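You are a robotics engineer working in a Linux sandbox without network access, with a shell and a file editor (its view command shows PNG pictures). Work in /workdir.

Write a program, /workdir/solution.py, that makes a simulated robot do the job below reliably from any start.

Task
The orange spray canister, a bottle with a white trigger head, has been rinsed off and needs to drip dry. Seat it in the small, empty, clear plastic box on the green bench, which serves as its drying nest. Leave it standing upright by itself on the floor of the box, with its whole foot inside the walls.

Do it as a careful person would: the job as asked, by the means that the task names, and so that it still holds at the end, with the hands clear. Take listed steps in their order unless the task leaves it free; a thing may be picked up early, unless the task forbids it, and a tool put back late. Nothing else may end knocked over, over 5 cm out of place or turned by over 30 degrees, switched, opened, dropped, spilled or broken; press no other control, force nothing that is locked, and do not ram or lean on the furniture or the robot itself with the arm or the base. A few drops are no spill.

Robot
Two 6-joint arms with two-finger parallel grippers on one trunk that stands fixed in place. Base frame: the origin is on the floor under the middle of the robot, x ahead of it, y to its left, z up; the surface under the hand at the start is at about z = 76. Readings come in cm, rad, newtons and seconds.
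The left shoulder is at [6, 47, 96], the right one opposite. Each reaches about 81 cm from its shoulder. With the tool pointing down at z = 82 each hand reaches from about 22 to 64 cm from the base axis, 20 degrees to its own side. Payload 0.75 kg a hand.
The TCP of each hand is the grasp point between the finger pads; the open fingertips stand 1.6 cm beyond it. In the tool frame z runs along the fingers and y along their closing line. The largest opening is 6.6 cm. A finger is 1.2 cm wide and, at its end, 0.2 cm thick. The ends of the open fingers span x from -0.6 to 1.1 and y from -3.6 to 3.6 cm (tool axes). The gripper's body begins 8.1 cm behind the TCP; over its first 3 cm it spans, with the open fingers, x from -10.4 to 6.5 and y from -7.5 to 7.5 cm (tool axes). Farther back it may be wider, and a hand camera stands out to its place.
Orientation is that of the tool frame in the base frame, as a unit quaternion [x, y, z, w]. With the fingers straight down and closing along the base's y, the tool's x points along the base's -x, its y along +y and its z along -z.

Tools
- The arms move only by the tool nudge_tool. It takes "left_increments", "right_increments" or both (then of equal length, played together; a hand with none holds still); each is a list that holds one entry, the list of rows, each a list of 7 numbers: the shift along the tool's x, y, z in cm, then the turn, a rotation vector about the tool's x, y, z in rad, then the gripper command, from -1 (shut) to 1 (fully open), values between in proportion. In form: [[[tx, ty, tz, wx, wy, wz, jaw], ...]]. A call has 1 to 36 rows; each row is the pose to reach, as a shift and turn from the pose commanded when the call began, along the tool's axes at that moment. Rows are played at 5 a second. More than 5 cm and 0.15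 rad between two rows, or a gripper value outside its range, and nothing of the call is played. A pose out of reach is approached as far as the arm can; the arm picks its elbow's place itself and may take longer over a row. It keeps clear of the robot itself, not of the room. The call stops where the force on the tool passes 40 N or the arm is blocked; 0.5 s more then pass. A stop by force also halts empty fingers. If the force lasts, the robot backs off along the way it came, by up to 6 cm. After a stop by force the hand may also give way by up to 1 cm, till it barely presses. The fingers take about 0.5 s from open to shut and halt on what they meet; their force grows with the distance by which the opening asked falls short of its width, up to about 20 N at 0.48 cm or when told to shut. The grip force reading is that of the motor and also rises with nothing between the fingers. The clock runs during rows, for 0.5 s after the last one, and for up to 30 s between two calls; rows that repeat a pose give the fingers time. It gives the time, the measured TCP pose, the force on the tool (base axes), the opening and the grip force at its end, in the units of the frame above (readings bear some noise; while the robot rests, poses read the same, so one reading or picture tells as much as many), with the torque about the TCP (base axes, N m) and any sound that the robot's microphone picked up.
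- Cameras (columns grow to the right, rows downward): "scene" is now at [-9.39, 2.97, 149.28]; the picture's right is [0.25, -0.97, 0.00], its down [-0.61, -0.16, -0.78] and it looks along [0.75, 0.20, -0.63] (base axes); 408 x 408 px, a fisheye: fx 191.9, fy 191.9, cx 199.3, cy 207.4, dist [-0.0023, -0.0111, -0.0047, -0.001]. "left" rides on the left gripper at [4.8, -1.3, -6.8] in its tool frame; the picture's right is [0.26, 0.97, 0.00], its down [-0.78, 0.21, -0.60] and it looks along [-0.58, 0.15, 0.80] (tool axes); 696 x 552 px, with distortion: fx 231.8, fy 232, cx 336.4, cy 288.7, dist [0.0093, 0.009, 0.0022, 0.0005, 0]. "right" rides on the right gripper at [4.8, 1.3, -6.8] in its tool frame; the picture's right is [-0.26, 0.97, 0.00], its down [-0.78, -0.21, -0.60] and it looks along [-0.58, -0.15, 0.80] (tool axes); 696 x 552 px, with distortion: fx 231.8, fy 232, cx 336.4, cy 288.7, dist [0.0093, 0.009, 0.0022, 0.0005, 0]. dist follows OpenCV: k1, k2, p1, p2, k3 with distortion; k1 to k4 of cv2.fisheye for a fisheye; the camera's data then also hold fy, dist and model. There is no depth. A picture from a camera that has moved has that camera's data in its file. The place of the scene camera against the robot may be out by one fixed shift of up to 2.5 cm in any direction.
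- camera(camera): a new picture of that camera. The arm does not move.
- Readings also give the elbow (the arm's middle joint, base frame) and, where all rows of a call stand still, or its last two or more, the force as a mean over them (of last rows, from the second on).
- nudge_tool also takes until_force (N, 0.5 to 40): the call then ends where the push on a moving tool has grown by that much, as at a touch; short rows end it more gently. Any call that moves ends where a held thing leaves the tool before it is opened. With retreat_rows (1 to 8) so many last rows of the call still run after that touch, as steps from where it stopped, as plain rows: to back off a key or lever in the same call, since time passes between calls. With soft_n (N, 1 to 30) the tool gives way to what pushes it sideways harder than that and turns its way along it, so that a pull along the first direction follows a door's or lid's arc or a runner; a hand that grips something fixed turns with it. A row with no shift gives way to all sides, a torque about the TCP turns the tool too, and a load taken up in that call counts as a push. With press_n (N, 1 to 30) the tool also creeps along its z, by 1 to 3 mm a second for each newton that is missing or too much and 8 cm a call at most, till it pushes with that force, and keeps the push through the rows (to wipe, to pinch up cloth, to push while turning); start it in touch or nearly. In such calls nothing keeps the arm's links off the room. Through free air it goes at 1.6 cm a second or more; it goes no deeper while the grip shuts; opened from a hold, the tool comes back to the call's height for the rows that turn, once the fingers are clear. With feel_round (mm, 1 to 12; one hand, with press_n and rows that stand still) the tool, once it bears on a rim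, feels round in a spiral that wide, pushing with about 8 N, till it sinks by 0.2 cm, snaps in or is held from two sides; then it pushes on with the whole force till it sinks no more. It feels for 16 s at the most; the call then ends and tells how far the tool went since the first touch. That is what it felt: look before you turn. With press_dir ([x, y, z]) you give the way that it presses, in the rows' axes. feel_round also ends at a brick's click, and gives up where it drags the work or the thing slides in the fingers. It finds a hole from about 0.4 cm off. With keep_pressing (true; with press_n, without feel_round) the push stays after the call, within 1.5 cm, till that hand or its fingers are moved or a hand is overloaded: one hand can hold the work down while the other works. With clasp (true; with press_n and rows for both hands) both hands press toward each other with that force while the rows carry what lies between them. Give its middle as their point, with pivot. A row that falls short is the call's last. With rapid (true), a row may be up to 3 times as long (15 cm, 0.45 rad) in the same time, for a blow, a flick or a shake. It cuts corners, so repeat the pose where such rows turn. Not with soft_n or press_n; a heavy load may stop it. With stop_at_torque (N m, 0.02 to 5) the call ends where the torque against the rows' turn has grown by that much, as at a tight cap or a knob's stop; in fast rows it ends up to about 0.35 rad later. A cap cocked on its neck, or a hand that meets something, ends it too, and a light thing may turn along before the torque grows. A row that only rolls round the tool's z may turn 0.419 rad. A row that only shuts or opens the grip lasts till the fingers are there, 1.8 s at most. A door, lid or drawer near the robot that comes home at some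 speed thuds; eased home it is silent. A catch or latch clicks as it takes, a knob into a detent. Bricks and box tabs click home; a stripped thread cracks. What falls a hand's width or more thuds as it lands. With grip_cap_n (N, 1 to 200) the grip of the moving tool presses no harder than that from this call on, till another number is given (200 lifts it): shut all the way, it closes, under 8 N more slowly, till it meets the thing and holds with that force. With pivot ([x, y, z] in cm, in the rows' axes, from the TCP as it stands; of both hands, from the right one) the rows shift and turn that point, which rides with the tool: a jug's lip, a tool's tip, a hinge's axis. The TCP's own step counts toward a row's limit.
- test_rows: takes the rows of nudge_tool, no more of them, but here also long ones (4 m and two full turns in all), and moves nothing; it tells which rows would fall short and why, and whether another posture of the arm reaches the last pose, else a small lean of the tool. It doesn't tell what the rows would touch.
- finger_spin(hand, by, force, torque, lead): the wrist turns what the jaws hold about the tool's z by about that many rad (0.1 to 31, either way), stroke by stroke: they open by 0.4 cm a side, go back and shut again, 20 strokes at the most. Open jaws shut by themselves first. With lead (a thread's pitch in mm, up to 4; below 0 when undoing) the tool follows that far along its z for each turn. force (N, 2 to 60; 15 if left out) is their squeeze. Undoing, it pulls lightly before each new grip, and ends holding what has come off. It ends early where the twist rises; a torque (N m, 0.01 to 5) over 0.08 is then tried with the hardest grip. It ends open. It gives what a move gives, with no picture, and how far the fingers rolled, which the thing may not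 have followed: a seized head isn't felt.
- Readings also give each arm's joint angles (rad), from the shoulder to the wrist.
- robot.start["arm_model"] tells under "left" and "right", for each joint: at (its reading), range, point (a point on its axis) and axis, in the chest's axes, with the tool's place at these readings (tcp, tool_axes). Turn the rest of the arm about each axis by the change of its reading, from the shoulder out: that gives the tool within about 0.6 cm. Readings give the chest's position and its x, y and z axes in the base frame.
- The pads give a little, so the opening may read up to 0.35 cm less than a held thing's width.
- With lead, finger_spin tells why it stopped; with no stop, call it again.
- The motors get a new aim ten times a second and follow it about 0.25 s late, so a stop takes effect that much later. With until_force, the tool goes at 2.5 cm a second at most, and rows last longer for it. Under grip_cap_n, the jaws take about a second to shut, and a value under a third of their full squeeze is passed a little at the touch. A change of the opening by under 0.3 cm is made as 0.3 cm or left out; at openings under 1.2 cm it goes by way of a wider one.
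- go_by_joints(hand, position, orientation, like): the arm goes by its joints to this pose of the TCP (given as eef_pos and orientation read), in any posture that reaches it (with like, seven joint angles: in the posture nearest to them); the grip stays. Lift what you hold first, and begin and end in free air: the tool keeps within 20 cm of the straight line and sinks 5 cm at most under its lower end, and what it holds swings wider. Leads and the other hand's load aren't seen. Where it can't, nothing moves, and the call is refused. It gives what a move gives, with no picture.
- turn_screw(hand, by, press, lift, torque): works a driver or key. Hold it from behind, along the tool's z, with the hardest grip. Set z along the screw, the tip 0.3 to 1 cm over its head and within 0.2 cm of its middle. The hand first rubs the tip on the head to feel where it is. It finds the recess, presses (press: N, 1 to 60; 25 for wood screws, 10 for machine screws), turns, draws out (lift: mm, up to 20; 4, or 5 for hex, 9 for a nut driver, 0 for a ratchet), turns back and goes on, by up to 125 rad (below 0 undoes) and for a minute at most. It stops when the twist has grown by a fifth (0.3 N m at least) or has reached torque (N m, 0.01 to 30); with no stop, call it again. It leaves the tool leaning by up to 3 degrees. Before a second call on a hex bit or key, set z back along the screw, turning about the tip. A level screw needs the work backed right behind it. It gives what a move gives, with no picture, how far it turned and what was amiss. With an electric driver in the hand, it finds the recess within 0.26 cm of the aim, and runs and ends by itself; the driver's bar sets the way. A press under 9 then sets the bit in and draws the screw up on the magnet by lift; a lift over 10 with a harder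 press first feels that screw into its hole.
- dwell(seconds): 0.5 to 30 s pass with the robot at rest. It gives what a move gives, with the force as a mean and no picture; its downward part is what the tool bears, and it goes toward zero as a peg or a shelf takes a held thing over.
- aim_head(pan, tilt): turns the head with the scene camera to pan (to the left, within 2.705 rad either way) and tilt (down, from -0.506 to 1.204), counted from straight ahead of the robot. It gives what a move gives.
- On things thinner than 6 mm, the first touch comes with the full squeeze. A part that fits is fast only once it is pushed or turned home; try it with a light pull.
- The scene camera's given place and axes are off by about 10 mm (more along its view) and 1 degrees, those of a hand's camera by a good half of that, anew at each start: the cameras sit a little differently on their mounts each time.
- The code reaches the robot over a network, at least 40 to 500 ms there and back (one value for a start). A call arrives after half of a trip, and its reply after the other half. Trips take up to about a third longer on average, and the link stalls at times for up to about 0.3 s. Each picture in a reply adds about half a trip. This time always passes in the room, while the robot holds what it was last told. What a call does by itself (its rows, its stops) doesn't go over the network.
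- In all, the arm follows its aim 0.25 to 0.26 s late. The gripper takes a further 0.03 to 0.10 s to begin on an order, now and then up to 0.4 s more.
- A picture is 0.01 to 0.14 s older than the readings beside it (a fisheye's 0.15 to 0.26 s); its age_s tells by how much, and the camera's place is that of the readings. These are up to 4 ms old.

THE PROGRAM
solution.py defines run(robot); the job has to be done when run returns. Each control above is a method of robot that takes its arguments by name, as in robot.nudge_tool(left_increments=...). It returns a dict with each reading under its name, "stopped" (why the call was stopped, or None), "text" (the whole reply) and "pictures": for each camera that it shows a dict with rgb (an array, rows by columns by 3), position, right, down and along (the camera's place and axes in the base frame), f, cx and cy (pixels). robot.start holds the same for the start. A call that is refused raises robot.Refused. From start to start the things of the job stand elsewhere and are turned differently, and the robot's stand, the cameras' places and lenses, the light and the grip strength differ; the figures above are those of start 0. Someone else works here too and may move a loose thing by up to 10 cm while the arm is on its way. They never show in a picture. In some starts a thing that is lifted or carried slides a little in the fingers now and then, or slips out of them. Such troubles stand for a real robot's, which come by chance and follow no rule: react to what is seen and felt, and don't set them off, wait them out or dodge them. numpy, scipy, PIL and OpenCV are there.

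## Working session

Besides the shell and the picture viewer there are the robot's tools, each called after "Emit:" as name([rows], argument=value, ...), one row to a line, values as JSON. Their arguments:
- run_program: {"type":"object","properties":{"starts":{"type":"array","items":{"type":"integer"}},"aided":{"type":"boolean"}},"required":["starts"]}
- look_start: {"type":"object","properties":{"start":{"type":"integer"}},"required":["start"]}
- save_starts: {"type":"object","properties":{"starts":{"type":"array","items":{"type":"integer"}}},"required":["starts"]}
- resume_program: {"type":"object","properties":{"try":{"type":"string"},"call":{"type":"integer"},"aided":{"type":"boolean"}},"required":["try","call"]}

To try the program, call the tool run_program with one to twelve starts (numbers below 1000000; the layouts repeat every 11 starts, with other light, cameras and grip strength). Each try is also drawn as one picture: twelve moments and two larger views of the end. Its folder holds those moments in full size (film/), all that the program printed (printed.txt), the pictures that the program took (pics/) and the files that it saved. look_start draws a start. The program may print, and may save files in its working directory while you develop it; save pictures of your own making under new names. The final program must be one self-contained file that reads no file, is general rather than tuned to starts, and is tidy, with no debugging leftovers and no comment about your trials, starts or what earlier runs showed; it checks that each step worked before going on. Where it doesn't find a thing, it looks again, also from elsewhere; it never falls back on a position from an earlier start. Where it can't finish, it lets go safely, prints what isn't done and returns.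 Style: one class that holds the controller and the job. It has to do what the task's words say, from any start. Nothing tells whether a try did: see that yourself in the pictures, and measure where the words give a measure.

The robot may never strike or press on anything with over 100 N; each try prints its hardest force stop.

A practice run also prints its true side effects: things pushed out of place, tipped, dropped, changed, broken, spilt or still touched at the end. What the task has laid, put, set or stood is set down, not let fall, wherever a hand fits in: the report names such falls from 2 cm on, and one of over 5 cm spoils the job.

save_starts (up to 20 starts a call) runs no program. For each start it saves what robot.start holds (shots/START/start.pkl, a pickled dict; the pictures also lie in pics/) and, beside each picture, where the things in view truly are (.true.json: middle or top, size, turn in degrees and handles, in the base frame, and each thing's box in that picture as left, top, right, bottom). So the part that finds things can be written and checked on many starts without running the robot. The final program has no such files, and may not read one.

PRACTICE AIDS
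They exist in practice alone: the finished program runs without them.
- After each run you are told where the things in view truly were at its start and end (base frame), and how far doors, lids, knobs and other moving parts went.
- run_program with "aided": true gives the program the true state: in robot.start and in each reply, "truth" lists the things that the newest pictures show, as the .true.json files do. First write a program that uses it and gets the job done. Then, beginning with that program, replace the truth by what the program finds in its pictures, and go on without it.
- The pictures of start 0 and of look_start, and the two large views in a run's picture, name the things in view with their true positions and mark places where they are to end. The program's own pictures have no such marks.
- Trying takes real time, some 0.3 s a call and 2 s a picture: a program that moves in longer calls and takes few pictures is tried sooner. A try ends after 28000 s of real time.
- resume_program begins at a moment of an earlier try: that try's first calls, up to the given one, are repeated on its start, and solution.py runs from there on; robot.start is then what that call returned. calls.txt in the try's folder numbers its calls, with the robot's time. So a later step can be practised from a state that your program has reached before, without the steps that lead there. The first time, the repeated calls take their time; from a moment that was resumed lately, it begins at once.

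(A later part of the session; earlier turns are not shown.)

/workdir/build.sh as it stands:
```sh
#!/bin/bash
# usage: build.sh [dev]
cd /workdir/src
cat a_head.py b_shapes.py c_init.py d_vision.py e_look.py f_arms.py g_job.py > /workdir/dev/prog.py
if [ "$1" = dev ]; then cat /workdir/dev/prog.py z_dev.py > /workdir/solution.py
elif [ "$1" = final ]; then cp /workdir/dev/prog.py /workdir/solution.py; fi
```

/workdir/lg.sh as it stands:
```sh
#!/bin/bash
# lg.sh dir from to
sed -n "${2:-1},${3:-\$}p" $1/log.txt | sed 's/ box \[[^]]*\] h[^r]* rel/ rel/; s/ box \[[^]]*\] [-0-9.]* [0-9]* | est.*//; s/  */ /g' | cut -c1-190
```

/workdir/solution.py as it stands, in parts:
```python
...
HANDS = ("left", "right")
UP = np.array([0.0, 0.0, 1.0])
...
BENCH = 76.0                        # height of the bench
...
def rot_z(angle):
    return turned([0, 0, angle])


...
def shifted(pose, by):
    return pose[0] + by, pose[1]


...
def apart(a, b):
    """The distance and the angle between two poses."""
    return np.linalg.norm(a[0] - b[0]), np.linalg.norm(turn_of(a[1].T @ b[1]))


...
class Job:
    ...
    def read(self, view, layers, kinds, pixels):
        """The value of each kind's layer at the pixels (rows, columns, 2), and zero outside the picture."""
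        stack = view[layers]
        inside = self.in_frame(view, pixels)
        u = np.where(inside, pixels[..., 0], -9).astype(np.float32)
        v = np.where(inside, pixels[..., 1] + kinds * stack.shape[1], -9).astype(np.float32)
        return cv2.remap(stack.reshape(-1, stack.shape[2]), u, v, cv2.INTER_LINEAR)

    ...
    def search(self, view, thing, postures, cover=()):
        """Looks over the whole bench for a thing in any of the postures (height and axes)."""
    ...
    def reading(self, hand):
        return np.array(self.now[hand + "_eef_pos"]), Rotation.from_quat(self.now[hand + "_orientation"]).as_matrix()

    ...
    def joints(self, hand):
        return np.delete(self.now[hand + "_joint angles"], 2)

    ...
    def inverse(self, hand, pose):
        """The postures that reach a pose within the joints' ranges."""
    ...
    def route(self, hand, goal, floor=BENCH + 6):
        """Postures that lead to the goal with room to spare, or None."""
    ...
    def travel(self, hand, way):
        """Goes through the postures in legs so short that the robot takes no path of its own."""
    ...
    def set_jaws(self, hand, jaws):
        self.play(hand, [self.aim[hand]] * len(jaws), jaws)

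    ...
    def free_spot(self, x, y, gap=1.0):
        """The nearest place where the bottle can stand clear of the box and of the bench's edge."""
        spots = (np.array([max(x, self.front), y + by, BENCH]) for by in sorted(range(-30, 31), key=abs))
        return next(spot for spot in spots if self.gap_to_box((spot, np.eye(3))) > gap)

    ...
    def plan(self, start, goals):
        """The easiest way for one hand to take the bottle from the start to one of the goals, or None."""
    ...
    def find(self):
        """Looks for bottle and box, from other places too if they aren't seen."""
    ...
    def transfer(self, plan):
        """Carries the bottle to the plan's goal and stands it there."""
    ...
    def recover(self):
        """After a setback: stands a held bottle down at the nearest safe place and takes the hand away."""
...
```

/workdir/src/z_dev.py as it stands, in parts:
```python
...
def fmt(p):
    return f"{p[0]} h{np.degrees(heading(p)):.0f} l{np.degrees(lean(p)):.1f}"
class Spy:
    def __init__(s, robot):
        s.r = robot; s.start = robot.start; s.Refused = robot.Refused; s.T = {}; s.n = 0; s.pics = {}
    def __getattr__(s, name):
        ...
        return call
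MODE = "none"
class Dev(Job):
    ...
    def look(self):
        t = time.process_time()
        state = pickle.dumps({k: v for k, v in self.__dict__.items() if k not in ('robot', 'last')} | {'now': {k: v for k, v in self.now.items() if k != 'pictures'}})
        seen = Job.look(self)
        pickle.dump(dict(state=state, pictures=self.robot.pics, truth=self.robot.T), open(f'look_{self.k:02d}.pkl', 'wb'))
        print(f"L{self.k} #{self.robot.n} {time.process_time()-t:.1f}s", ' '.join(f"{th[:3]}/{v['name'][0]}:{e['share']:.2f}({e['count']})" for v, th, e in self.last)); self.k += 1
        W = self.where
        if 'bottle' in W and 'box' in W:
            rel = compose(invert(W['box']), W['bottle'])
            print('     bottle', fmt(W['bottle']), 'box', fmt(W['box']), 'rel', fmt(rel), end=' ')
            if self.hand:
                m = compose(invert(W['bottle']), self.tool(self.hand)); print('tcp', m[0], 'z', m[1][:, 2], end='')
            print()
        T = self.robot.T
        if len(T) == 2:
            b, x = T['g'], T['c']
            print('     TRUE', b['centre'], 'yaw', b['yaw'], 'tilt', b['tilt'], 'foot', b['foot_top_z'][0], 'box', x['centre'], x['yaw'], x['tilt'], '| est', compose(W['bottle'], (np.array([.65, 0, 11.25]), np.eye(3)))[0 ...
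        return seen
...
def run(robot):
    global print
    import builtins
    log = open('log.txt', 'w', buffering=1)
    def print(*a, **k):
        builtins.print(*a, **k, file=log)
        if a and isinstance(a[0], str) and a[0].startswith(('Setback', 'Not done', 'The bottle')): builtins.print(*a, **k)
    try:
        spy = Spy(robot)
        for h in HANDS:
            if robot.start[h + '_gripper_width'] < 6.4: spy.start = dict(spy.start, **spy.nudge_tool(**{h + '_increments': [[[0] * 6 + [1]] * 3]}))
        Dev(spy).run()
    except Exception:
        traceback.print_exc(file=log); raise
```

View /workdir/pics/m.png

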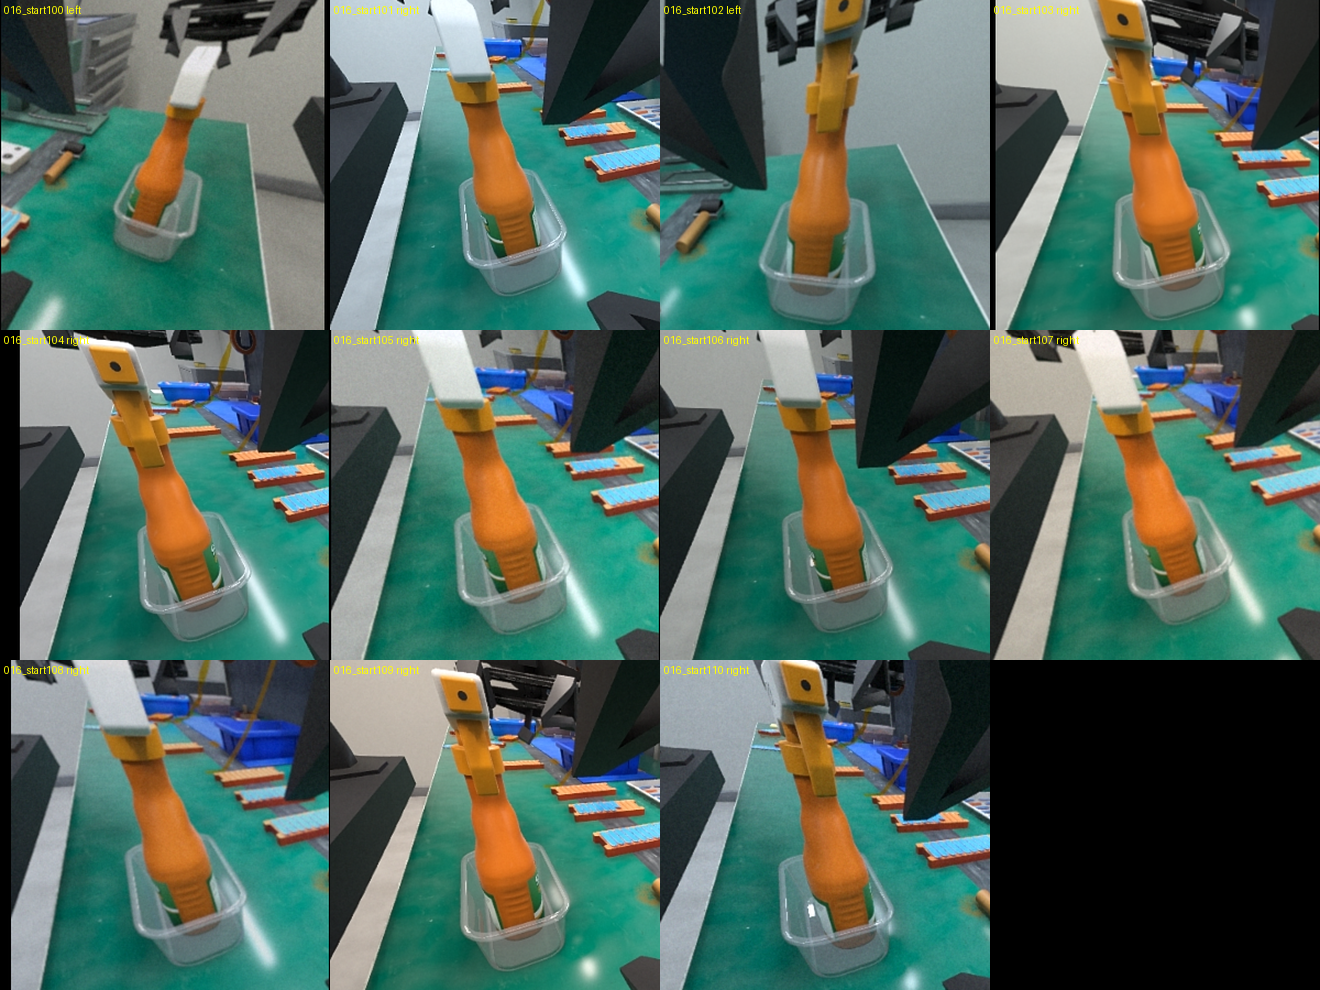

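```bash
cd /workdir && cp solution.py dev/final_v016.py && df -h . | tail -1 && du -sh runs && nproc && python3 - <<'E'
s=open('/workdir/src/z_dev.py').read()
s=s.replace('''        pickle.dump(dict(state=state, pictures=self.robot.pics, truth=self.robot.T), open(f'look_{self.k:02d}.pkl', 'wb'))
''','''        self.k = self.robot.k; self.robot.k += 1
        if MODE != 'cycle' or not all(seen.values()) or time.process_time() - t > 6 or self.robot.fresh or len(self.last) < 4:
            pickle.dump(dict(state=state, pictures=self.robot.pics, truth=self.robot.T), open(f'look_{self.k:02d}.pkl', 'wb'))
        self.robot.fresh = False
''').replace("; self.k += 1\n        W","\n        W").replace("s.n = 0; s.pics = {}","s.n = 0; s.pics = {}; s.k = 0; s.fresh = True")
s=s.replace('''        Dev(spy).run()
''','''        J = Dev(spy); home = {h: J.inverse(h, shifted(J.reading(h), 3 * UP)) for h in HANDS}
        home = {h: min(home[h], key=lambda q: np.abs(q - J.joints(h)).sum()) for h in HANDS}
        rng = np.random.default_rng(int(abs(robot.start['right_eef_pos'][0] * 1e4 + robot.start['right_contact_force'][2] * 977 + robot.start['pictures']['scene']['rgb'].sum())))
        for cycle in range(CYCLES if MODE == 'cycle' else 1):
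            if cycle:
                box = J.where['box'][0]
                while True:
                    spot = np.array([rng.uniform(26, 41), box[1] + rng.uniform(15, 34), BENCH])
                    if box[0] - 8.5 < spot[0] < box[0] + 7: break
                goal = spot, rot_z(rng.uniform(0, 2 * np.pi))
                print('SCATTER', fmt(goal))
                for leg in range(4):
                    d, a = apart(J.where['bottle'], goal)
                    if d < 3 and a < .3: break
                    p = J.plan(J.where['bottle'], [goal])
                    if not p or p['cost'] > 2:
                        opts = []
                        for sp, yaw in itertools.product([spot, J.free_spot(33, box[1] + 19, 4), J.free_spot(0, 0, 4)], np.arange(8) * np.pi / 4):
                            f = J.plan(J.where['bottle'], [(sp, rot_z(yaw))])
                            if f and f['cost'] < 3:
                                o = J.plan(f['goal'], [goal]); opts.append((f['cost'] + (o['cost'] if o else 10 + apart(f['goal'], goal)[1] + apart(f['goal'], goal)[0] / 5), f))
                        if not opts: break
                        p = min(opts, key=lambda o: o[0])[1]
                    try:
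                        print('XPLAN', p['hand'], f"cost {p['cost']:.2f}", fmt(p['goal'])); J.transfer(p); J.find()
                    except RuntimeError as e:
                        print('Setback in scatter:', e); J.recover(); J.find()
                for h in HANDS + HANDS:
                    if J.jaw[h] < 1: J.set_jaws(h, [1, 1])
                    way = np.abs(J.joints(h) - home[h]).max() > .1 and J.route(h, home[h])
                    if way: J.travel(h, way)
                spy.start = dict(spy.start, **J.now); spy.fresh = True
                J = Dev(spy)
            print('CYCLE', cycle)
            J.run()
''').replace('MODE = "none"','MODE = "cycle"; CYCLES = 4').replace("('Setback', 'Not done', 'The bottle')","('Setback', 'Not done')")
open('/workdir/src/z_dev.py','w').write(s)
E
./build.sh dev && python3 -c "import solution"
cat > cy.py <<'E'
import sys,re
for d in sys.argv[1:]:
    L=open(d+'/log.txt').read().split('\n'); out=''; true=None; first=False; t=t0=0; scat=False; lastz=None
    for l in L:
        m=re.search(r' t=([\d.]+)',l)
        if m: t=float(m[1])
        if l.startswith('SCATTER'): scat=True
        if l.startswith('CYCLE'): out+='\n   '; first=True; t0=t; scat=False
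        m=re.search(r'TRUE \[(.*?)\] yaw (\S+) tilt (\S+) foot (\S+) box \[(.*?)\] (\S+)',l)
        if m:
            true=m
            if first: c=eval(m[1]); out+=f'({c[0]:.0f},{c[1]:.0f},{float(m[2]):.0f}) '; first=False; box0=eval(m[5])
        m=re.search(r'tcp \[\s*(\S+)\s+(\S+)\s+([\d.]+)',l)
        if m and float(m[3])>16.2 and abs(float(m[1]))<2 and lastz!=round(float(m[3])): out+=f'z{float(m[3]):.1f} '; lastz=round(float(m[3]))
        if l.startswith('PLAN'): out+='P'+l[5]+re.search(r'cost (\S+)',l)[1][:3]+' '
        if l.startswith(('Setback','Not done','Traceback')): out+='{'+l[:60]+'} '
        if l.startswith('The bottle'):
            c=eval(true[1]); b=eval(true[5]); out+=f'OK dx{c[0]-b[0]:.1f} dy{c[1]-b[1]:.1f} z{c[2]} tilt{true[3]} box{b[0]-box0[0]:.1f},{b[1]-box0[1]:.1f} {t-t0:.0f}s '
    print(d.split('/')[-1],out)
E
```

```text
/dev/vda        252G  6.3G   75G   8% /
4.8G	runs
2
```

Emit:
run_program(starts=[110,100,113,118], aided=true)

```text
start 110: the program ran to its end; ended at 739 s after 508 calls; force stops 0; side effects: none; picture: runs/017_start110/film.png
truly, at the start (base frame, cm): glue remover spray middle [32.4, 23.9, 87.2], turned 116.0 degrees; sample box top [33.0, -5.0, 76.4], turned -90.0 degrees; clear lidded box middle [33.0, -5.0, 79.0], turned -90.0 degrees; hand roller middle [51.0, -13.8, 77.2], turned -90.0 degrees; plastic cover middle [49.8, 8.0, 77.6], turned -90.0 degrees; plastic cover middle [51.3, 8.1, 77.6], turned -90.0 degrees; plastic cover middle [52.8, 8.0, 77.6], turned -90.0 degrees; plastic cover middle [49.9, 24.4, 77.6], turned -94.0 degrees; plastic cover middle [54.3, 8.0, 77.6], turned -90.0 degrees; roller wheel middle [51.0, -20.0, 77.5], turned to 0.4 degrees (shut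 0.0, open 360.0); plastic cover middle [51.3, 24.2, 77.6], turned -94.0 degrees; plastic cover middle [55.8, 7.8, 77.6], turned -90.0 degrees; plastic cover middle [52.8, 24.1, 77.6], turned -94.0 degrees; plastic cover middle [57.2, 7.9, 77.6], turned -90.0 degrees; grooved jig number 6 middle [56.5, 8.0, 76.8], turned -90.0 degrees; plus-one key middle [61.0, -8.3, 78.6], slid to -0.0 (shut 0.0, open 0.2)
truly, at the end (base frame, cm): glue remover spray middle [32.9, -4.2, 87.6], turned -91.0 degrees; sample box top [33.0, -5.1, 76.4], turned -90.0 degrees; glue remover spray trigger middle [33.0, -1.1, 94.4], turned to -0.0 degrees (shut 0.0, open 20.0); roller wheel middle [51.0, -20.0, 77.5], turned to 0.4 degrees (shut 0.0, open 360.0); hand roller middle [51.0, -13.8, 77.2], turned -90.0 degrees; clear lidded box middle [33.0, -5.1, 79.0], turned -90.0 degrees; press ram middle [62.0, -38.0, 87.5], slid to 0.0 (shut 0.0, open 2.8); clear key middle [61.0, -12.2, 78.6], slid to -0.0 (shut 0.0, open 0.2); plus-one key middle [61.0, -8.3, 78.6], slid to -0.0 (shut 0.0, open 0.2); press lever middle [60.9, -42.0, 107.8], turned to -0.0 degrees (shut 0.0, open 80.0); strip counter middle [63.0, -10.0, 77.3], turned -90.0 degrees; plastic cover middle [49.8, 8.0, 77.6], turned -90.0 degrees; plastic cover middle [51.3, 8.1, 77.6], turned -90.0 degrees; plastic cover middle [52.8, 8.0, 77.6], turned -90.0 degrees; plastic cover middle [54.3, 8.0, 77.6], turned -90.0 degrees; plastic cover middle [55.8, 7.8, 77.6], turned -90.0 degrees
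truly, parts that move: roller wheel turns from 0 (shut) to 360 (open) degrees: 0.4 at the start, 0.4 to 0.4 on the way, 0.4 at the end; plus-one key slides from 0 (shut) to 2 (open) mm: -0 at the start, -0 to -0 on the way, -0 at the end; clear key slides from 0 (shut) to 2 (open) mm: -0 at the start, -0 to -0 on the way, -0 at the end; press ram slides from 0 (shut) to 28 (open) mm: 0 at the start, 0 to 0 on the way, 0 at the end; press lever turns from 0 (shut) to 80 (open) degrees: -0 at the start, -0 to -0 on the way, -0 at the end; glue remover spray trigger turns from 0 (shut) to 20 (open) degrees: -0 at the start, -0 to -0 on the way, -0 at the end; second tape reel turns from 0 (shut) to 360 (open) degrees: 0 at the start, 0 to 0 on the way, 0 at the end

start 100: the program crashed; ended at 328 s after 263 calls; force stops 0; side effects: spray is still touched; picture: runs/017_start100/film.png
truly, at the start (base frame, cm): glue remover spray middle [40.4, 6.4, 87.2], turned 144.0 degrees; sample box top [38.0, -10.0, 76.4], turned -90.0 degrees; clear lidded box middle [38.0, -10.0, 79.0], turned -90.0 degrees; hand roller middle [56.0, -18.7, 77.2], turned -90.0 degrees; roller wheel middle [56.0, -25.0, 77.5], turned to 0.4 degrees (shut 0.0, open 360.0); plastic cover middle [54.9, 19.4, 77.6], turned -94.0 degrees; plastic cover middle [56.3, 19.2, 77.6], turned -94.0 degrees; plastic cover middle [57.8, 19.1, 77.6], turned -94.0 degrees; plastic cover middle [54.8, 3.0, 77.6], turned -90.0 degrees; plastic cover middle [56.3, 3.1, 77.6], turned -90.0 degrees; plastic cover middle [59.3, 19.3, 77.6], turned -94.0 degrees; plastic cover middle [57.8, 3.1, 77.6], turned -90.0 degrees; plastic cover middle [60.8, 19.1, 77.6], turned -94.0 degrees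; plastic cover middle [59.3, 3.1, 77.6], turned -90.0 degrees; plastic cover middle [62.2, 18.8, 77.6], turned -94.0 degrees; grooved jig number 7 middle [61.5, 19.0, 76.8], turned -94.0 degrees
truly, at the end (base frame, cm): glue remover spray middle [29.6, 22.2, 90.6], turned -82.0 degrees; glue remover spray trigger middle [29.1, 24.5, 97.6], turned to -0.0 degrees (shut 0.0, open 20.0); clear lidded box middle [38.0, -10.0, 79.0], turned -90.0 degrees; plastic cover middle [54.8, 3.0, 77.6], turned -90.0 degrees; plastic cover middle [56.3, 3.1, 77.6], turned -90.0 degrees; plastic cover middle [57.8, 3.1, 77.6], turned -90.0 degrees; grooved jig number 7 middle [61.5, 19.0, 76.8], turned -94.0 degrees; plastic cover middle [59.3, 3.1, 77.6], turned -90.0 degrees; plastic cover middle [60.8, 2.8, 77.6], turned -90.0 degrees; grooved jig number 5 middle [61.5, 35.0, 76.8], turned -87.0 degrees; grooved jig number 6 middle [61.5, 3.0, 76.8], turned -90.0 degrees; hand roller middle [56.0, -18.7, 77.2], turned -90.0 degrees; plastic cover middle [62.2, 2.9, 77.6], turned -90.0 degrees; plastic cover middle [63.7, 2.9, 77.6], turned -90.0 degrees; plastic cover middle [65.2, 3.1, 77.6], turned -90.0 degrees; plastic cover middle [66.7, 2.9, 77.6], turned -90.0 degrees
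truly, parts that move: roller wheel turns from 0 (shut) to 360 (open) degrees: 0.4 at the start, 0.4 to 0.4 on the way, 0.4 at the end; plus-one key slides from 0 (shut) to 2 (open) mm: -0 at the start, -0 to -0 on the way, -0 at the end; clear key slides from 0 (shut) to 2 (open) mm: -0 at the start, -0 to -0 on the way, -0 at the end; glue remover spray trigger turns from 0 (shut) to 20 (open) degrees: -0 at the start, -0 to -0 on the way, -0 at the end; press ram slides from 0 (shut) to 28 (open) mm: 0 at the start, 0 to 0 on the way, 0 at the end; press lever turns from 0 (shut) to 80 (open) degrees: -0 at the start, -0 to -0 on the way, -0 at the end
Setback in scatter: the held bottle and the box aren't both to be seen
Traceback (most recent call last):
  File "solution.py", line 1233, in run
    print('XPLAN', p['hand'], f"cost {p['cost']:.2f}", fmt(p['goal'])); J.transfer(p); J.find()
                                                                        ~~~~~~~~~~^^^
  File "solution.py", line 1061, in transfer
    self.steer(*path)
    ~~~~~~~~~~^^^^^^^
  File "solution.py", line 1004, in steer
    self.inspect()
    ~~~~~~~~~~~~^^
  File "solution.py", line 990, in inspect
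    raise RuntimeError("the held bottle and the box aren't both to be seen")
RuntimeError: the held bottle and the box aren't both to be seen

During handling of the above exception, another exception occurred:

Traceback (most recent call last):
  File "solution.py", line 1235, in run
    print('Setback in scatter:', e); J.recover(); J.find()
                                     ~~~~~~~~~^^
  File "solution.py", line 1076, in recover
    self.inspect()
    ~~~~~~~~~~~~^^
  File "solution.py", line 990, in inspect
    raise RuntimeError("the held bottle and the box aren't both to be seen")
RuntimeError: the held bottle and the box aren't both to be seen

start 113: the program crashed; ended at 671 s after 451 calls; force stops 0; side effects: spray is still touched; picture: runs/017_start113/film.png
truly, at the start (base frame, cm): glue remover spray middle [34.9, 16.9, 87.2], turned -116.0 degrees; sample box top [43.0, -15.0, 76.4], turned -90.0 degrees; glue remover spray trigger middle [36.2, 19.6, 94.0], turned to -0.0 degrees (shut 0.0, open 20.0); clear lidded box middle [43.0, -15.0, 79.0], turned -90.0 degrees; plastic cover middle [59.9, 14.4, 77.6], turned -94.0 degrees; plastic cover middle [61.3, 14.2, 77.6], turned -94.0 degrees; plastic cover middle [59.8, -2.0, 77.6], turned -90.0 degrees; plastic cover middle [62.8, 14.1, 77.6], turned -94.0 degrees; plastic cover middle [61.3, -1.9, 77.6], turned -90.0 degrees; hand roller middle [61.0, -23.8, 77.2], turned -90.0 degrees; plastic cover middle [64.3, 14.3, 77.6], turned -94.0 degrees; plastic cover middle [62.8, -2.0, 77.6], turned -90.0 degrees; plastic cover middle [65.8, 14.1, 77.6], turned -94.0 degrees; plastic cover middle [64.3, -2.0, 77.6], turned -90.0 degrees; roller wheel middle [61.0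, -30.0, 77.5], turned to 0.4 degrees (shut 0.0, open 360.0); grooved jig number 7 middle [66.5, 14.0, 76.8], turned -94.0 degrees
truly, at the end (base frame, cm): glue remover spray middle [35.0, 3.3, 90.1], turned 90.0 degrees; sample box top [43.0, -15.0, 76.4], turned -90.0 degrees; glue remover spray trigger middle [34.8, 0.3, 96.8], turned to -0.0 degrees (shut 0.0, open 20.0); clear lidded box middle [43.0, -15.0, 79.0], turned -90.0 degrees; plastic cover middle [59.9, 14.4, 77.6], turned -94.0 degrees; plastic cover middle [61.3, 14.2, 77.6], turned -94.0 degrees; plastic cover middle [59.8, -2.0, 77.6], turned -90.0 degrees; plastic cover middle [62.8, 14.1, 77.6], turned -94.0 degrees; plastic cover middle [61.3, -1.9, 77.6], turned -90.0 degrees; plastic cover middle [64.3, 14.3, 77.6], turned -94.0 degrees; plastic cover middle [62.8, -2.0, 77.6], turned -90.0 degrees; grooved jig number 5 middle [66.5, 30.0, 76.8], turned -87.0 degrees; plastic cover middle [65.8, 14.1, 77.6], turned -94.0 degrees; plastic cover middle [64.3, -2.0, 77.6], turned -90.0 degrees; grooved jig number 7 middle [66.5, 14.0, 76.8], turned -94.0 degrees; plastic cover middle [67.2, 13.8, 77.6], turned -94.0 degrees
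truly, parts that move: glue remover spray trigger turns from 0 (shut) to 20 (open) degrees: -0 at the start, -0 to -0 on the way, -0 at the end; roller wheel turns from 0 (shut) to 360 (open) degrees: 0.4 at the start, 0.4 to 0.4 on the way, 0.4 at the end; plus-one key slides from 0 (shut) to 2 (open) mm: -0 at the start, -0 to -0 on the way, -0 at the end; clear key slides from 0 (shut) to 2 (open) mm: -0 at the start, -0 to -0 on the way, -0 at the end; dial turns from 0 (shut) to 355 (open) degrees: 0 at the start, 0 to 0 on the way, 0 at the end
Setback in scatter: the held bottle and the box aren't both to be seen
Setback in scatter: the held bottle and the box aren't both to be seen
Traceback (most recent call last):
  File "solution.py", line 1233, in run
    print('XPLAN', p['hand'], f"cost {p['cost']:.2f}", fmt(p['goal'])); J.transfer(p); J.find()
                                                                        ~~~~~~~~~~^^^
  File "solution.py", line 1061, in transfer
    self.steer(*path)
    ~~~~~~~~~~^^^^^^^
  File "solution.py", line 1004, in steer
    self.inspect()
    ~~~~~~~~~~~~^^
  File "solution.py", line 990, in inspect
    raise RuntimeError("the held bottle and the box aren't both to be seen")
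RuntimeError: the held bottle and the box aren't both to be seen

During handling of the above exception, another exception occurred:

Traceback (most recent call last):
  File "solution.py", line 1235, in run
    print('Setback in scatter:', e); J.recover(); J.find()
                                     ~~~~~~~~~^^
  File "solution.py", line 1076, in recover
    self.inspect()
    ~~~~~~~~~~~~^^
  File "solution.py", line 990, in inspect
    raise RuntimeError("the held bottle and the box aren't both to be seen")
RuntimeError: the held bottle and the box aren't both to be seen

start 118: the program crashed; ended at 1071 s after 655 calls; force stops 0; side effects: spray is still touched; picture: runs/017_start118/film.png
truly, at the start (base frame, cm): glue remover spray middle [29.5, 31.9, 87.2], turned 48.0 degrees; sample box top [33.0, 0.0, 76.4], turned -90.0 degrees; glue remover spray trigger middle [27.5, 29.6, 94.0], turned to -0.0 degrees (shut 0.0, open 20.0); clear lidded box middle [33.0, 0.0, 79.0], turned -90.0 degrees; hand roller middle [51.0, -8.7, 77.2], turned -90.0 degrees; plastic cover middle [49.8, 13.0, 77.6], turned -90.0 degrees; plastic cover middle [49.9, 29.4, 77.6], turned -94.0 degrees; plastic cover middle [51.3, 13.1, 77.6], turned -90.0 degrees; plastic cover middle [52.8, 13.1, 77.6], turned -90.0 degrees; grooved jig number 5 middle [56.5, 45.0, 76.8], turned -87.0 degrees; roller wheel middle [51.0, -15.0, 77.5], turned to 0.4 degrees (shut 0.0, open 360.0); plastic cover middle [54.3, 13.1, 77.6], turned -90.0 degrees; plastic cover middle [55.8, 12.8, 77.6], turned -90.0 degrees; grooved jig number 6 middle [56.5, 13.0, 76.8], turned -90.0 degrees; plastic cover middle [57.2, 12.9, 77.6], turned -90.0 degrees; grooved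 jig number 7 middle [56.5, 29.0, 76.8], turned -94.0 degrees
truly, at the end (base frame, cm): glue remover spray middle [33.2, 20.1, 90.8], turned -91.0 degrees; sample box top [33.0, 0.0, 76.4], turned -90.0 degrees; glue remover spray trigger middle [33.3, 23.3, 97.5], turned to -0.0 degrees (shut 0.0, open 20.0); clear lidded box middle [33.0, 0.0, 79.0], turned -90.0 degrees; plastic cover middle [49.8, 13.0, 77.6], turned -90.0 degrees; plastic cover middle [51.3, 13.1, 77.6], turned -90.0 degrees; plastic cover middle [49.9, 29.4, 77.6], turned -94.0 degrees; plastic cover middle [51.3, 29.2, 77.6], turned -94.0 degrees; plastic cover middle [52.8, 13.1, 77.6], turned -90.0 degrees; plastic cover middle [54.3, 13.1, 77.6], turned -90.0 degrees; plastic cover middle [55.8, 12.8, 77.6], turned -90.0 degrees; grooved jig number 6 middle [56.5, 13.0, 76.8], turned -90.0 degrees; grooved jig number 7 middle [56.5, 29.0, 76.8], turned -94.0 degrees; hand roller middle [51.0, -8.7, 77.2], turned -90.0 degrees; grooved jig number 5 middle [56.5, 45.0, 76.8], turned -87.0 degrees; plus-one key middle [61.0, -3.3, 78.6], slid to -0.0 (shut 0.0, open 0.2)
truly, parts that move: glue remover spray trigger turns from 0 (shut) to 20 (open) degrees: -0 at the start, -0 to -0 on the way, -0 at the end; roller wheel turns from 0 (shut) to 360 (open) degrees: 0.4 at the start, 0.4 to 0.4 on the way, 0.4 at the end; plus-one key slides from 0 (shut) to 2 (open) mm: -0 at the start, -0 to -0 on the way, -0 at the end; clear key slides from 0 (shut) to 2 (open) mm: -0 at the start, -0 to -0 on the way, -0 at the end; press ram slides from 0 (shut) to 28 (open) mm: 0 at the start, 0 to 0 on the way, 0 at the end; press lever turns from 0 (shut) to 80 (open) degrees: -0 at the start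, -0 to -0 on the way, -0 at the end
Setback: the arm can't take the bottle there
Setback: the arm can't take the bottle there
Setback: the arm can't take the bottle there
Setback: the arm can't take the bottle there
Setback in scatter: the held bottle and the box aren't both to be seen
Traceback (most recent call last):
  File "solution.py", line 1233, in run
    print('XPLAN', p['hand'], f"cost {p['cost']:.2f}", fmt(p['goal'])); J.transfer(p); J.find()
                                                                        ~~~~~~~~~~^^^
  File "solution.py", line 1056, in transfer
    self.steer(self.carry_path(self.where["bottle"], plan["goal"])[0], step=1.0, within=1.0)
    ~~~~~~~~~~^^^^^^^^^^^^^^^^^^^^^^^^^^^^^^^^^^^^^^^^^^^^^^^^^^^^^^^^^^^^^^^^^^^^^^^^^^^^^^
  File "solution.py", line 1004, in steer
    self.inspect()
    ~~~~~~~~~~~~^^
  File "solution.py", line 990, in inspect
    raise RuntimeError("the held bottle and the box aren't both to be seen")
RuntimeError: the held bottle and the box aren't both to be seen

During handling of the above exception, another exception occurred:

Traceback (most recent call last):
  File "solution.py", line 1235, in run
    print('Setback in scatter:', e); J.recover(); J.find()
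                                     ~~~~~~~~~^^
  File "solution.py", line 1076, in recover
    self.inspect()
    ~~~~~~~~~~~~^^
  File "solution.py", line 990, in inspect
    raise RuntimeError("the held bottle and the box aren't both to be seen")
RuntimeError: the held bottle and the box aren't both to be seen
```

```bash
cd /workdir && python3 cy.py runs/017_*; for s in 100 113 118; do echo == $s; grep -B7 -m1 "Setback in scatter" runs/017_start$s/log.txt | cut -c1-170; done
```

```text
017_start100 
   (40,6,144) Pl0.2 z17.9 Pr0.3 OK dx0.4 dy-0.6 z87.6 tilt0 box0.0,0.0 135s {Setback in scatter: the held bottle and the box aren't both } {Traceback (most recent call last):} {Traceback (most recent call last):} 
017_start110 
   (32,24,116) Pl0.4 OK dx0.3 dy-0.9 z87.6 tilt0 box0.0,0.0 69s 
   (40,26,175) Pl0.3 OK dx0.4 dy-1.0 z87.6 tilt0 box0.0,0.0 79s 
   (32,10,63) Pl0.1 OK dx0.1 dy-0.8 z87.6 tilt0 box0.0,-0.1 96s 
   (29,19,-83) Pl0.0 OK dx-0.1 dy0.9 z87.6 tilt0 box0.0,0.0 105s 
017_start113 
   (35,17,-116) Pl0.1 Pr0.0 OK dx0.3 dy1.2 z87.6 tilt0 box0.0,0.0 163s {Setback in scatter: the held bottle and the box aren't both } 
   (36,7,-21) Pr1.4 OK dx0.0 dy1.6 z87.6 tilt0 box0.0,0.0 96s 
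   (36,1,111) Pr0.0 OK dx-0.2 dy-0.7 z87.6 tilt0 box0.0,0.0 82s {Setback in scatter: the held bottle and the box aren't both } {Traceback (most recent call last):} {Traceback (most recent call last):} 
017_start118 
   (30,32,48) Pl0.5 Pl0.7 {Setback: the arm can't take the bottle there} Pl1.4 {Setback: the arm can't take the bottle there} Pl1.5 {Setback: the arm can't take the bottle there} Pl2.5 {Setback: the arm can't take the bottle there} Pl1.9 z24.8 z20.1 Pl0.0 OK dx0.0 dy-0.9 z87.6 tilt0 box0.0,0.0 490s 
   (30,30,-101) Pl0.1 OK dx0.0 dy0.8 z87.6 tilt0 box0.0,0.0 91s {Setback in scatter: the held bottle and the box aren't both } {Traceback (most recent call last):} {Traceback (most recent call last):} 
== 100
     bottle [28.26 22.02 78.24] h97 l4.2 box [36.83 -9.39 76.01] h90 l0.4 rel [31.45  8.37  2.46] h7 l4.6 tcp [-0.23 -0.1  15.25] z [-0.92 -0.   -0.39]
     TRUE [29.7, 22.2, 90.6] yaw -82.0 tilt 6 foot 78.8 box [38.0, -10.0, 79.0] -90.0 0 | est [28.22 21.85 89.51] 78.0
   #251 l 1 t=313.7 [28.   19.81 93.96] F[  8.  -1. -11.] w=2.57 g=31.8  
L45 #254 3.3s bot/l:0.54(121) bot/r:0.75(127) bot/s:0.68(84)
     bottle [28.19 22.06 78.2 ] h97 l4.2 box [36.83 -9.39 76.01] h90 l0.4 rel [31.49  8.45  2.42] h7 l4.6 tcp [-0.25 -0.09 15.27] z [-0.92 -0.   -0.39]
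     TRUE [29.7, 22.2, 90.5] yaw -82.0 tilt 6 foot 78.8 box [38.0, -10.0, 79.0] -90.0 0 | est [28.13 21.87 89.47] 77.9
   #255 l 1 t=318.3 [27.96 19.82 93.95] F[  7.  -2. -11.] w=2.54 g=32.1  
Setback in scatter: the held bottle and the box aren't both to be seen
== 113
     bottle [37.67  6.55 76.74] h160 l2.9 box [ 44.42 -15.17  76.04] h90 l0.3 rel [21.73  6.72  0.58] h69 l3.1 tcp [ 0.04 -0.03 14.86] z [ 0.6  -0.76 -0.25]
     TRUE [35.7, 7.1, 87.3] yaw -19.0 tilt 3 foot 75.9 box [43.0, -15.0, 79.0] -90.0 0 | est [37.31  7.28 87.98] 76.6
   #160 r 1 t=215.8 [37.68  7.09 91.54] F[-2. -3.  3.] w=2.65 g=19.5  
L29 #163 4.3s bot/l:0.84(251) bot/r:0.57(126) bot/s:0.68(70)
     bottle [37.72  6.55 76.74] h159 l2.9 box [ 44.42 -15.17  76.04] h90 l0.3 rel [21.73  6.67  0.58] h69 l3.1 tcp [ 0.03 -0.07 14.85] z [ 0.59 -0.76 -0.25]
     TRUE [35.7, 7.1, 87.3] yaw -20.0 tilt 3 foot 75.9 box [43.0, -15.0, 79.0] -90.0 0 | est [37.35  7.3  87.98] 76.6
   #164 r 1 t=221.9 [37.71  7.08 91.53] F[-3. -3.  4.] w=2.65 g=19.4  
Setback in scatter: the held bottle and the box aren't both to be seen
== 118
     bottle [32.5  19.4  79.02] h87 l1.1 box [31.97  0.35 76.06] h88 l0.2 rel [19.06  0.03  2.94] h-1 l1.2 tcp [ 0.07  0.03 14.82] z [-0.94 -0.   -0.35]
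     TRUE [33.0, 20.2, 90.3] yaw -91.0 tilt 2 foot 79.0 box [33.0, 0.0, 79.0] -90.0 0 | est [32.56 20.27 90.26] 78.9
   #643 l 1 t=1052.3 [33.13 19.49 93.88] F[  3.  -1. -13.] w=2.81 g=32.8  
L122 #646 4.1s bot/l:0.59(143) bot/r:0.62(218) bot/s:0.70(69)
     bottle [32.67 19.28 79.24] h87 l1.4 box [31.97  0.35 76.06] h88 l0.2 rel [18.94 -0.15  3.15] h-2 l1.5 tcp [ 0.09  0.01 14.87] z [-0.94 -0.   -0.34]
     TRUE [33.1, 20.2, 90.5] yaw -91.0 tilt 1 foot 79.1 box [33.0, 0.0, 79.0] -90.0 0 | est [32.71 20.21 90.47] 79.1
   #647 l 1 t=1058.9 [33.21 19.46 94.01] F[  4.  -2. -12.] w=2.81 g=33.2  
Setback in scatter: the held bottle and the box aren't both to be seen
```

```bash
cd /workdir && n=$(grep -n -m1 "can't take" runs/017_start118/log.txt | cut -d: -f1); grep -n "PLAN\|Setback\|CYCLE\|SCATTER" runs/017_start118/log.txt | cut -c1-150 | tail -22; ./lg.sh runs/017_start118 $((n-22)) $((n+8))
```

```text
87:Setback: the arm can't take the bottle there
105:PLAN left cost 1.47 grasp [ 0.19 -0.   14.77] [-0.94  0.   -0.34] x [ 0.34 -0.   -0.94] goal [32.83  0.19 76.4 ] h89 l0.0 0.2s
135:Setback: the arm can't take the bottle there
153:PLAN left cost 1.51 grasp [ 0.2  -0.   14.73] [-0.98  0.   -0.17] x [ 0.17 -0.   -0.98] goal [32.78  0.19 76.4 ] h90 l0.0 0.2s
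177:Setback: the arm can't take the bottle there
195:PLAN left cost 2.53 grasp [ 0.2  -0.   14.73] [-0.98  0.   -0.17] x [ 0.17 -0.   -0.98] goal [32.84  0.29 76.4 ] h90 l0.0 6.1s
221:Setback: the arm can't take the bottle there
239:PLAN left cost 1.98 grasp [ 0.   0.  20.4] [-0.26  0.   -0.97] x [-0.97 -0.    0.26] goal [32.84 19.2  76.  ] h-90 l0.0 6.5s
285:PLAN left cost 0.00 grasp [-0.2   0.   14.73] [ 0.98  0.   -0.17] x [-0.17  0.   -0.98] goal [32.9  0.1 76.4] h-91 l0.0 0.2s
337:SCATTER [29.2  28.97 76.  ] h80 l0.0
338:XPLAN left cost 0.40 [33.   19.22 76.  ] h0 l0.0
382:XPLAN left cost 1.22 [29.2  28.97 76.  ] h80 l0.0
436:CYCLE 1
440:PLAN left cost 0.13 grasp [ 0.19 -0.   14.77] [-0.94  0.   -0.34] x [ 0.34 -0.   -0.94] goal [32.98  0.79 76.4 ] h88 l0.0 0.1s
494:SCATTER [33.42 31.88 76.  ] h-71 l0.0
495:XPLAN left cost 0.00 [33.   19.24 76.  ] h90 l0.0
543:XPLAN left cost 0.01 [33.   19.24 76.  ] h90 l0.0
584:XPLAN left cost 0.08 [33.   19.24 76.  ] h90 l0.0
624:XPLAN left cost 0.11 [33.42 31.88 76.  ] h90 l0.0
666:Setback in scatter: the held bottle and the box aren't both to be seen
677:    print('XPLAN', p['hand'], f"cost {p['cost']:.2f}", fmt(p['goal'])); J.transfer(p); J.find()
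693:    print('Setback in scatter:', e); J.recover(); J.find()
L11 #67 2.1s bot/l:0.73(126) bot/r:0.46(95) bot/s:0.60(60) box/r:0.80(91) box/s:0.88(95)
 bottle [32.88 19.55 76.01] h-180 l0.3 rel [19.35 0.31 0.02] h91 l0.3 
 TRUE [31.9, 19.3, 87.2] yaw 0.0 tilt 0 foot 76.0
 #68 l 5 t=108.1 [28.34 19.4 91. ] F[-3. 0. 6.] w=6.6 g=0.1 
L12 #71 1.1s bot/l:0.72(171) bot/r:0.48(97) bot/s:0.65(57) box/r:0.79(89) box/s:0.87(94)
 bottle [32.75 19.46 76. ] h-179 l0.3 rel [19.27 0.31 -0.02] h91 l0.1 tcp [ 4.35 -0.09 15.16] z [-0.99 0.02 -0.16]
 TRUE [31.9, 19.3, 87.2] yaw 0.0 tilt 0 foot 76.0
 #72 l 3 t=112.2 [32.44 19.66 90.38] F[-5. 10. 6.] w=6.6 g=0.2 
 #73 l 1 t=113.3 [32.52 19.39 90.51] F[-2. 12. 4.] w=6.6 g=0.0 
L13 #76 1.4s bot/l:0.61(151) bot/r:0.42(84) bot/s:0.59(47) box/r:0.77(88) box/s:0.87(94)
 bottle [32.69 19.68 76. ] h-178 l0.8 rel [19.46 0.34 -0.01] h93 l0.6 tcp [ 0.15 0.02 14.75] z [-0.98 0.02 -0.18]
 TRUE [31.9, 19.3, 87.2] yaw 0.0 tilt 0 foot 76.0
 #77 l 7 t=118.7 [32.61 19.23 90.45] F[-4. 7. 3.] w=2.81 g=32.0 
 #78 l 4 t=120.4 [32.58 19.34 92.21] F[ 2. -10. -16.] w=2.81 g=32.2 
 #79 l 2 t=121.7 [32.52 19.43 93.4 ] F[ 3. -12. -15.] w=2.81 g=32.4 
L14 #82 1.5s bot/l:0.57(137) bot/r:0.56(120) bot/s:0.45(36) box/r:0.82(109) box/s:0.87(95)
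 bottle [33.01 19.59 78.96] h-179 l0.5 rel [19.36 0.14 2.93] h92 l0.7 tcp [ 0.14 0.04 14.55] z [-0.98 -0.02 -0.18]
 TRUE [31.8, 19.4, 90.2] yaw 1.0 tilt 1 foot 78.9
 #83 l 5 t=126.5 [32.52 19.59 98.24] F[ -1. 0. -16.] w=2.81 g=32.4 
L15 #86 2.8s bot/l:0.59(154) bot/r:0.56(131) bot/s:0.44(37) box/r:0.79(105) box/s:0.88(96)
 bottle [33.14 20.02 83.81] h-179 l1.3 rel [19.76 0.15 7.82] h92 l1.4 tcp [ 0.15 0.08 14.52] z [-0.98 -0.01 -0.18]
 TRUE [31.9, 19.6, 95.1] yaw 0.0 tilt 0 foot 83.8
Setback: the arm can't take the bottle there
L16 #89 1.3s bot/l:0.63(160) bot/r:0.55(128) bot/s:0.47(41) box/r:0.81(108) box/s:0.89(97)
 bottle [33.16 19.85 83.95] h-178 l1.3 rel [19.64 0.1 7.96] h92 l1.4 tcp [ 0.15 -0.05 14.39] z [-0.98 0. -0.18]
 TRUE [31.9, 19.5, 95.2] yaw 0.0 tilt 1 foot 83.9
 #90 l 15 t=137.5 [32.62 19.37 91.07] F[ 1. -4. 1.] w=2.81 g=32.5 
L17 #93 1.5s bot/l:0.60(149) bot/r:0.40(78) bot/s:0.52(39) box/r:0.79(90) box/s:0.86(94)
 bottle [33.22 18.96 76.58] h-180 l2.5 rel [18.82 0.03 0.55] h91 l2.7 tcp [ 0.15 0.08 14.56] z [-0.98 -0. -0.18]
 TRUE [31.9, 19.3, 87.8] yaw 1.0 tilt 3 foot 76.4
 #94 l 2 t=141.9 [32.64 19.34 90.49] F[-2. 5. 10.] w=2.78 g=31.8 
```

```bash
cd /workdir && ./lg.sh runs/017_start100 18 56 | cut -c1-160
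```

```text
 TRUE [40.4, 6.4, 87.2] yaw 144.0 tilt 0 foot 76.0
 #20 l 4 t=34.9 [34.4 8.68 91.19] F[-7. 10. 6.] w=6.59 g=0.0 
 #21 l 1 t=35.7 [34.68 8.2 91.45] F[-7. 10. 6.] w=6.59 g=0.1 
L3 #24 1.6s bot/l:0.70(137) bot/r:0.73(164) bot/s:0.57(72) box/r:0.74(83) box/s:0.58(61)
 bottle [38.58 6.9 75.84] h-34 l0.4 rel [16.77 -1.72 -0.24] h-125 l0.7 tcp [-4.09 0.1 15.23] z [ 0.99 0. -0.16]
 TRUE [40.4, 6.4, 87.2] yaw 144.0 tilt 0 foot 76.0
 #25 l 3 t=39.1 [37.85 5.88 90.87] F[-7. 9. 6.] w=6.59 g=0.1 
L4 #28 1.0s bot/l:0.77(195) bot/r:0.74(168) bot/s:0.45(54) box/r:0.75(83) box/s:0.58(61)
 bottle [38.44 6.79 75.87] h-35 l0.3 rel [16.76 -1.67 -0.22] h-126 l0.2 tcp [-0.51 -0.04 14.44] z [ 0.99 -0.01 -0.14]
 TRUE [40.4, 6.4, 87.2] yaw 144.0 tilt 0 foot 76.0
 #29 l 7 t=42.7 [37.92 5.79 90.66] F[-5. 8. 4.] w=3.04 g=32.6 
 #30 l 4 t=44.1 [37.94 5.88 91.24] F[ 4. -5. -18.] w=3.04 g=32.6 
 #31 l 3 t=45.8 [37.89 5.59 94.31] F[ 3. -9. -7.] w=3.24 g=32.9 
L5 #34 2.4s bot/r:0.74(165) bot/s:0.54(60) box/r:0.76(86) box/s:0.59(63)
 bottle [38.31 6.62 75.82] h-35 l1.1 rel [16.59 -1.7 -0.26] h-126 l0.8 tcp [-0.49 -0.22 17.93] z [ 0.99 -0.02 -0.12]
 TRUE [40.4, 6.1, 87.3] yaw 144.0 tilt 1 foot 76.0
 #35 l 13 t=52.0 [35.1 6.3 98.84] F[-14. 8. -1.] w=3.24 g=32.9 
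 #36 l 2 t=53.0 [34.97 6.85 98.05] F[ 1. -3. 2.] w=3.24 g=32.2 
 #37 l 1 t=53.8 [34.51 7.13 97.39] F[ 4. -2. -1.] w=3.24 g=33.5 
L6 #40 1.1s bot/l:0.83(184) bot/r:0.77(183) bot/s:0.55(82) box/r:0.74(87) box/s:0.58(61)
 bottle [35.63 6.29 79.73] h-89 l3.9 rel [16.15 0.88 3.71] h180 l4.2 tcp [-0.53 0.08 17.83] z [ 0.99 -0.03 -0.12]
 TRUE [36.8, 6.1, 91.2] yaw 91.0 tilt 4 foot 79.6
 #41 l 7 t=57.3 [34.52 7.16 93.66] F[ 3. -1. 4.] w=3.24 g=32.9 
L7 #44 1.0s bot/l:0.84(183) bot/r:0.71(142) bot/s:0.58(83) box/r:0.72(79) box/s:0.58(61)
 bottle [35.59 6.48 75.91] h-89 l2.8 rel [16.4 0.81 -0.09] h180 l3.0 tcp [-0.55 0.09 17.78] z [ 0.99 -0.02 -0.11]
 TRUE [36.9, 6.2, 87.4] yaw 91.0 tilt 4 foot 75.9
 #45 l 1 t=59.6 [34.52 7.17 93.66] F[-0. 0. 7.] w=3.24 g=33.5 
 #46 l 7 t=62.0 [34.45 7.22 93.45] F[-1. 0. 5.] w=6.59 g=0.0 
 #47 l 12 t=65.0 [34.33 16.1 99.56] F[ -2. 1. -10.] w=6.59 g=0.0 
L8 #50 2.7s bot/l:0.71(100) bot/r:0.61(127) bot/s:0.57(85) box/r:0.74(82) box/s:0.57(60)
 bottle [35.84 6.72 75.92] h-89 l0.5 rel [16.32 0.74 -0.14] h-180 l0.3 
 TRUE [37.4, 5.7, 87.2] yaw 91.0 tilt 0 foot 76.0
PLAN right cost 0.31 grasp [ 0.2 -0. 14.73] [-0.98 0. -0.17] x [ 0.17 -0. -0.98] goal [36.94 -9.57 76.4 ] h-89 l0.0 0.2s
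 #51 l J t=69.7 [35.36 16.44 98.78] F[-13. 5. 1.] w=6.59 g=0.1 
 #52 l J t=71.0 [37.41 17.31 98.32] F[-14. 4. 1.] w=6.59 g=0.2 
 #53 l J t=72.3 [40.08 18.68 97.92] F[-13. 4. 0.] w=6.59 g=0.1 
 #54 r J t=73.6 [38.11 -9.45 94.7 ] F[6. 1. 4.] w=6.59 g=0.0 
 #55 r J t=74.9 [37.08 -6.24 96.5 ] F[ 1. -0. 2.] w=6.59 g=0.2 
 #56 r J t=76.2 [36.33 -3.49 98.34] F[6. 4. 1.] w=6.59 g=0.1 
```

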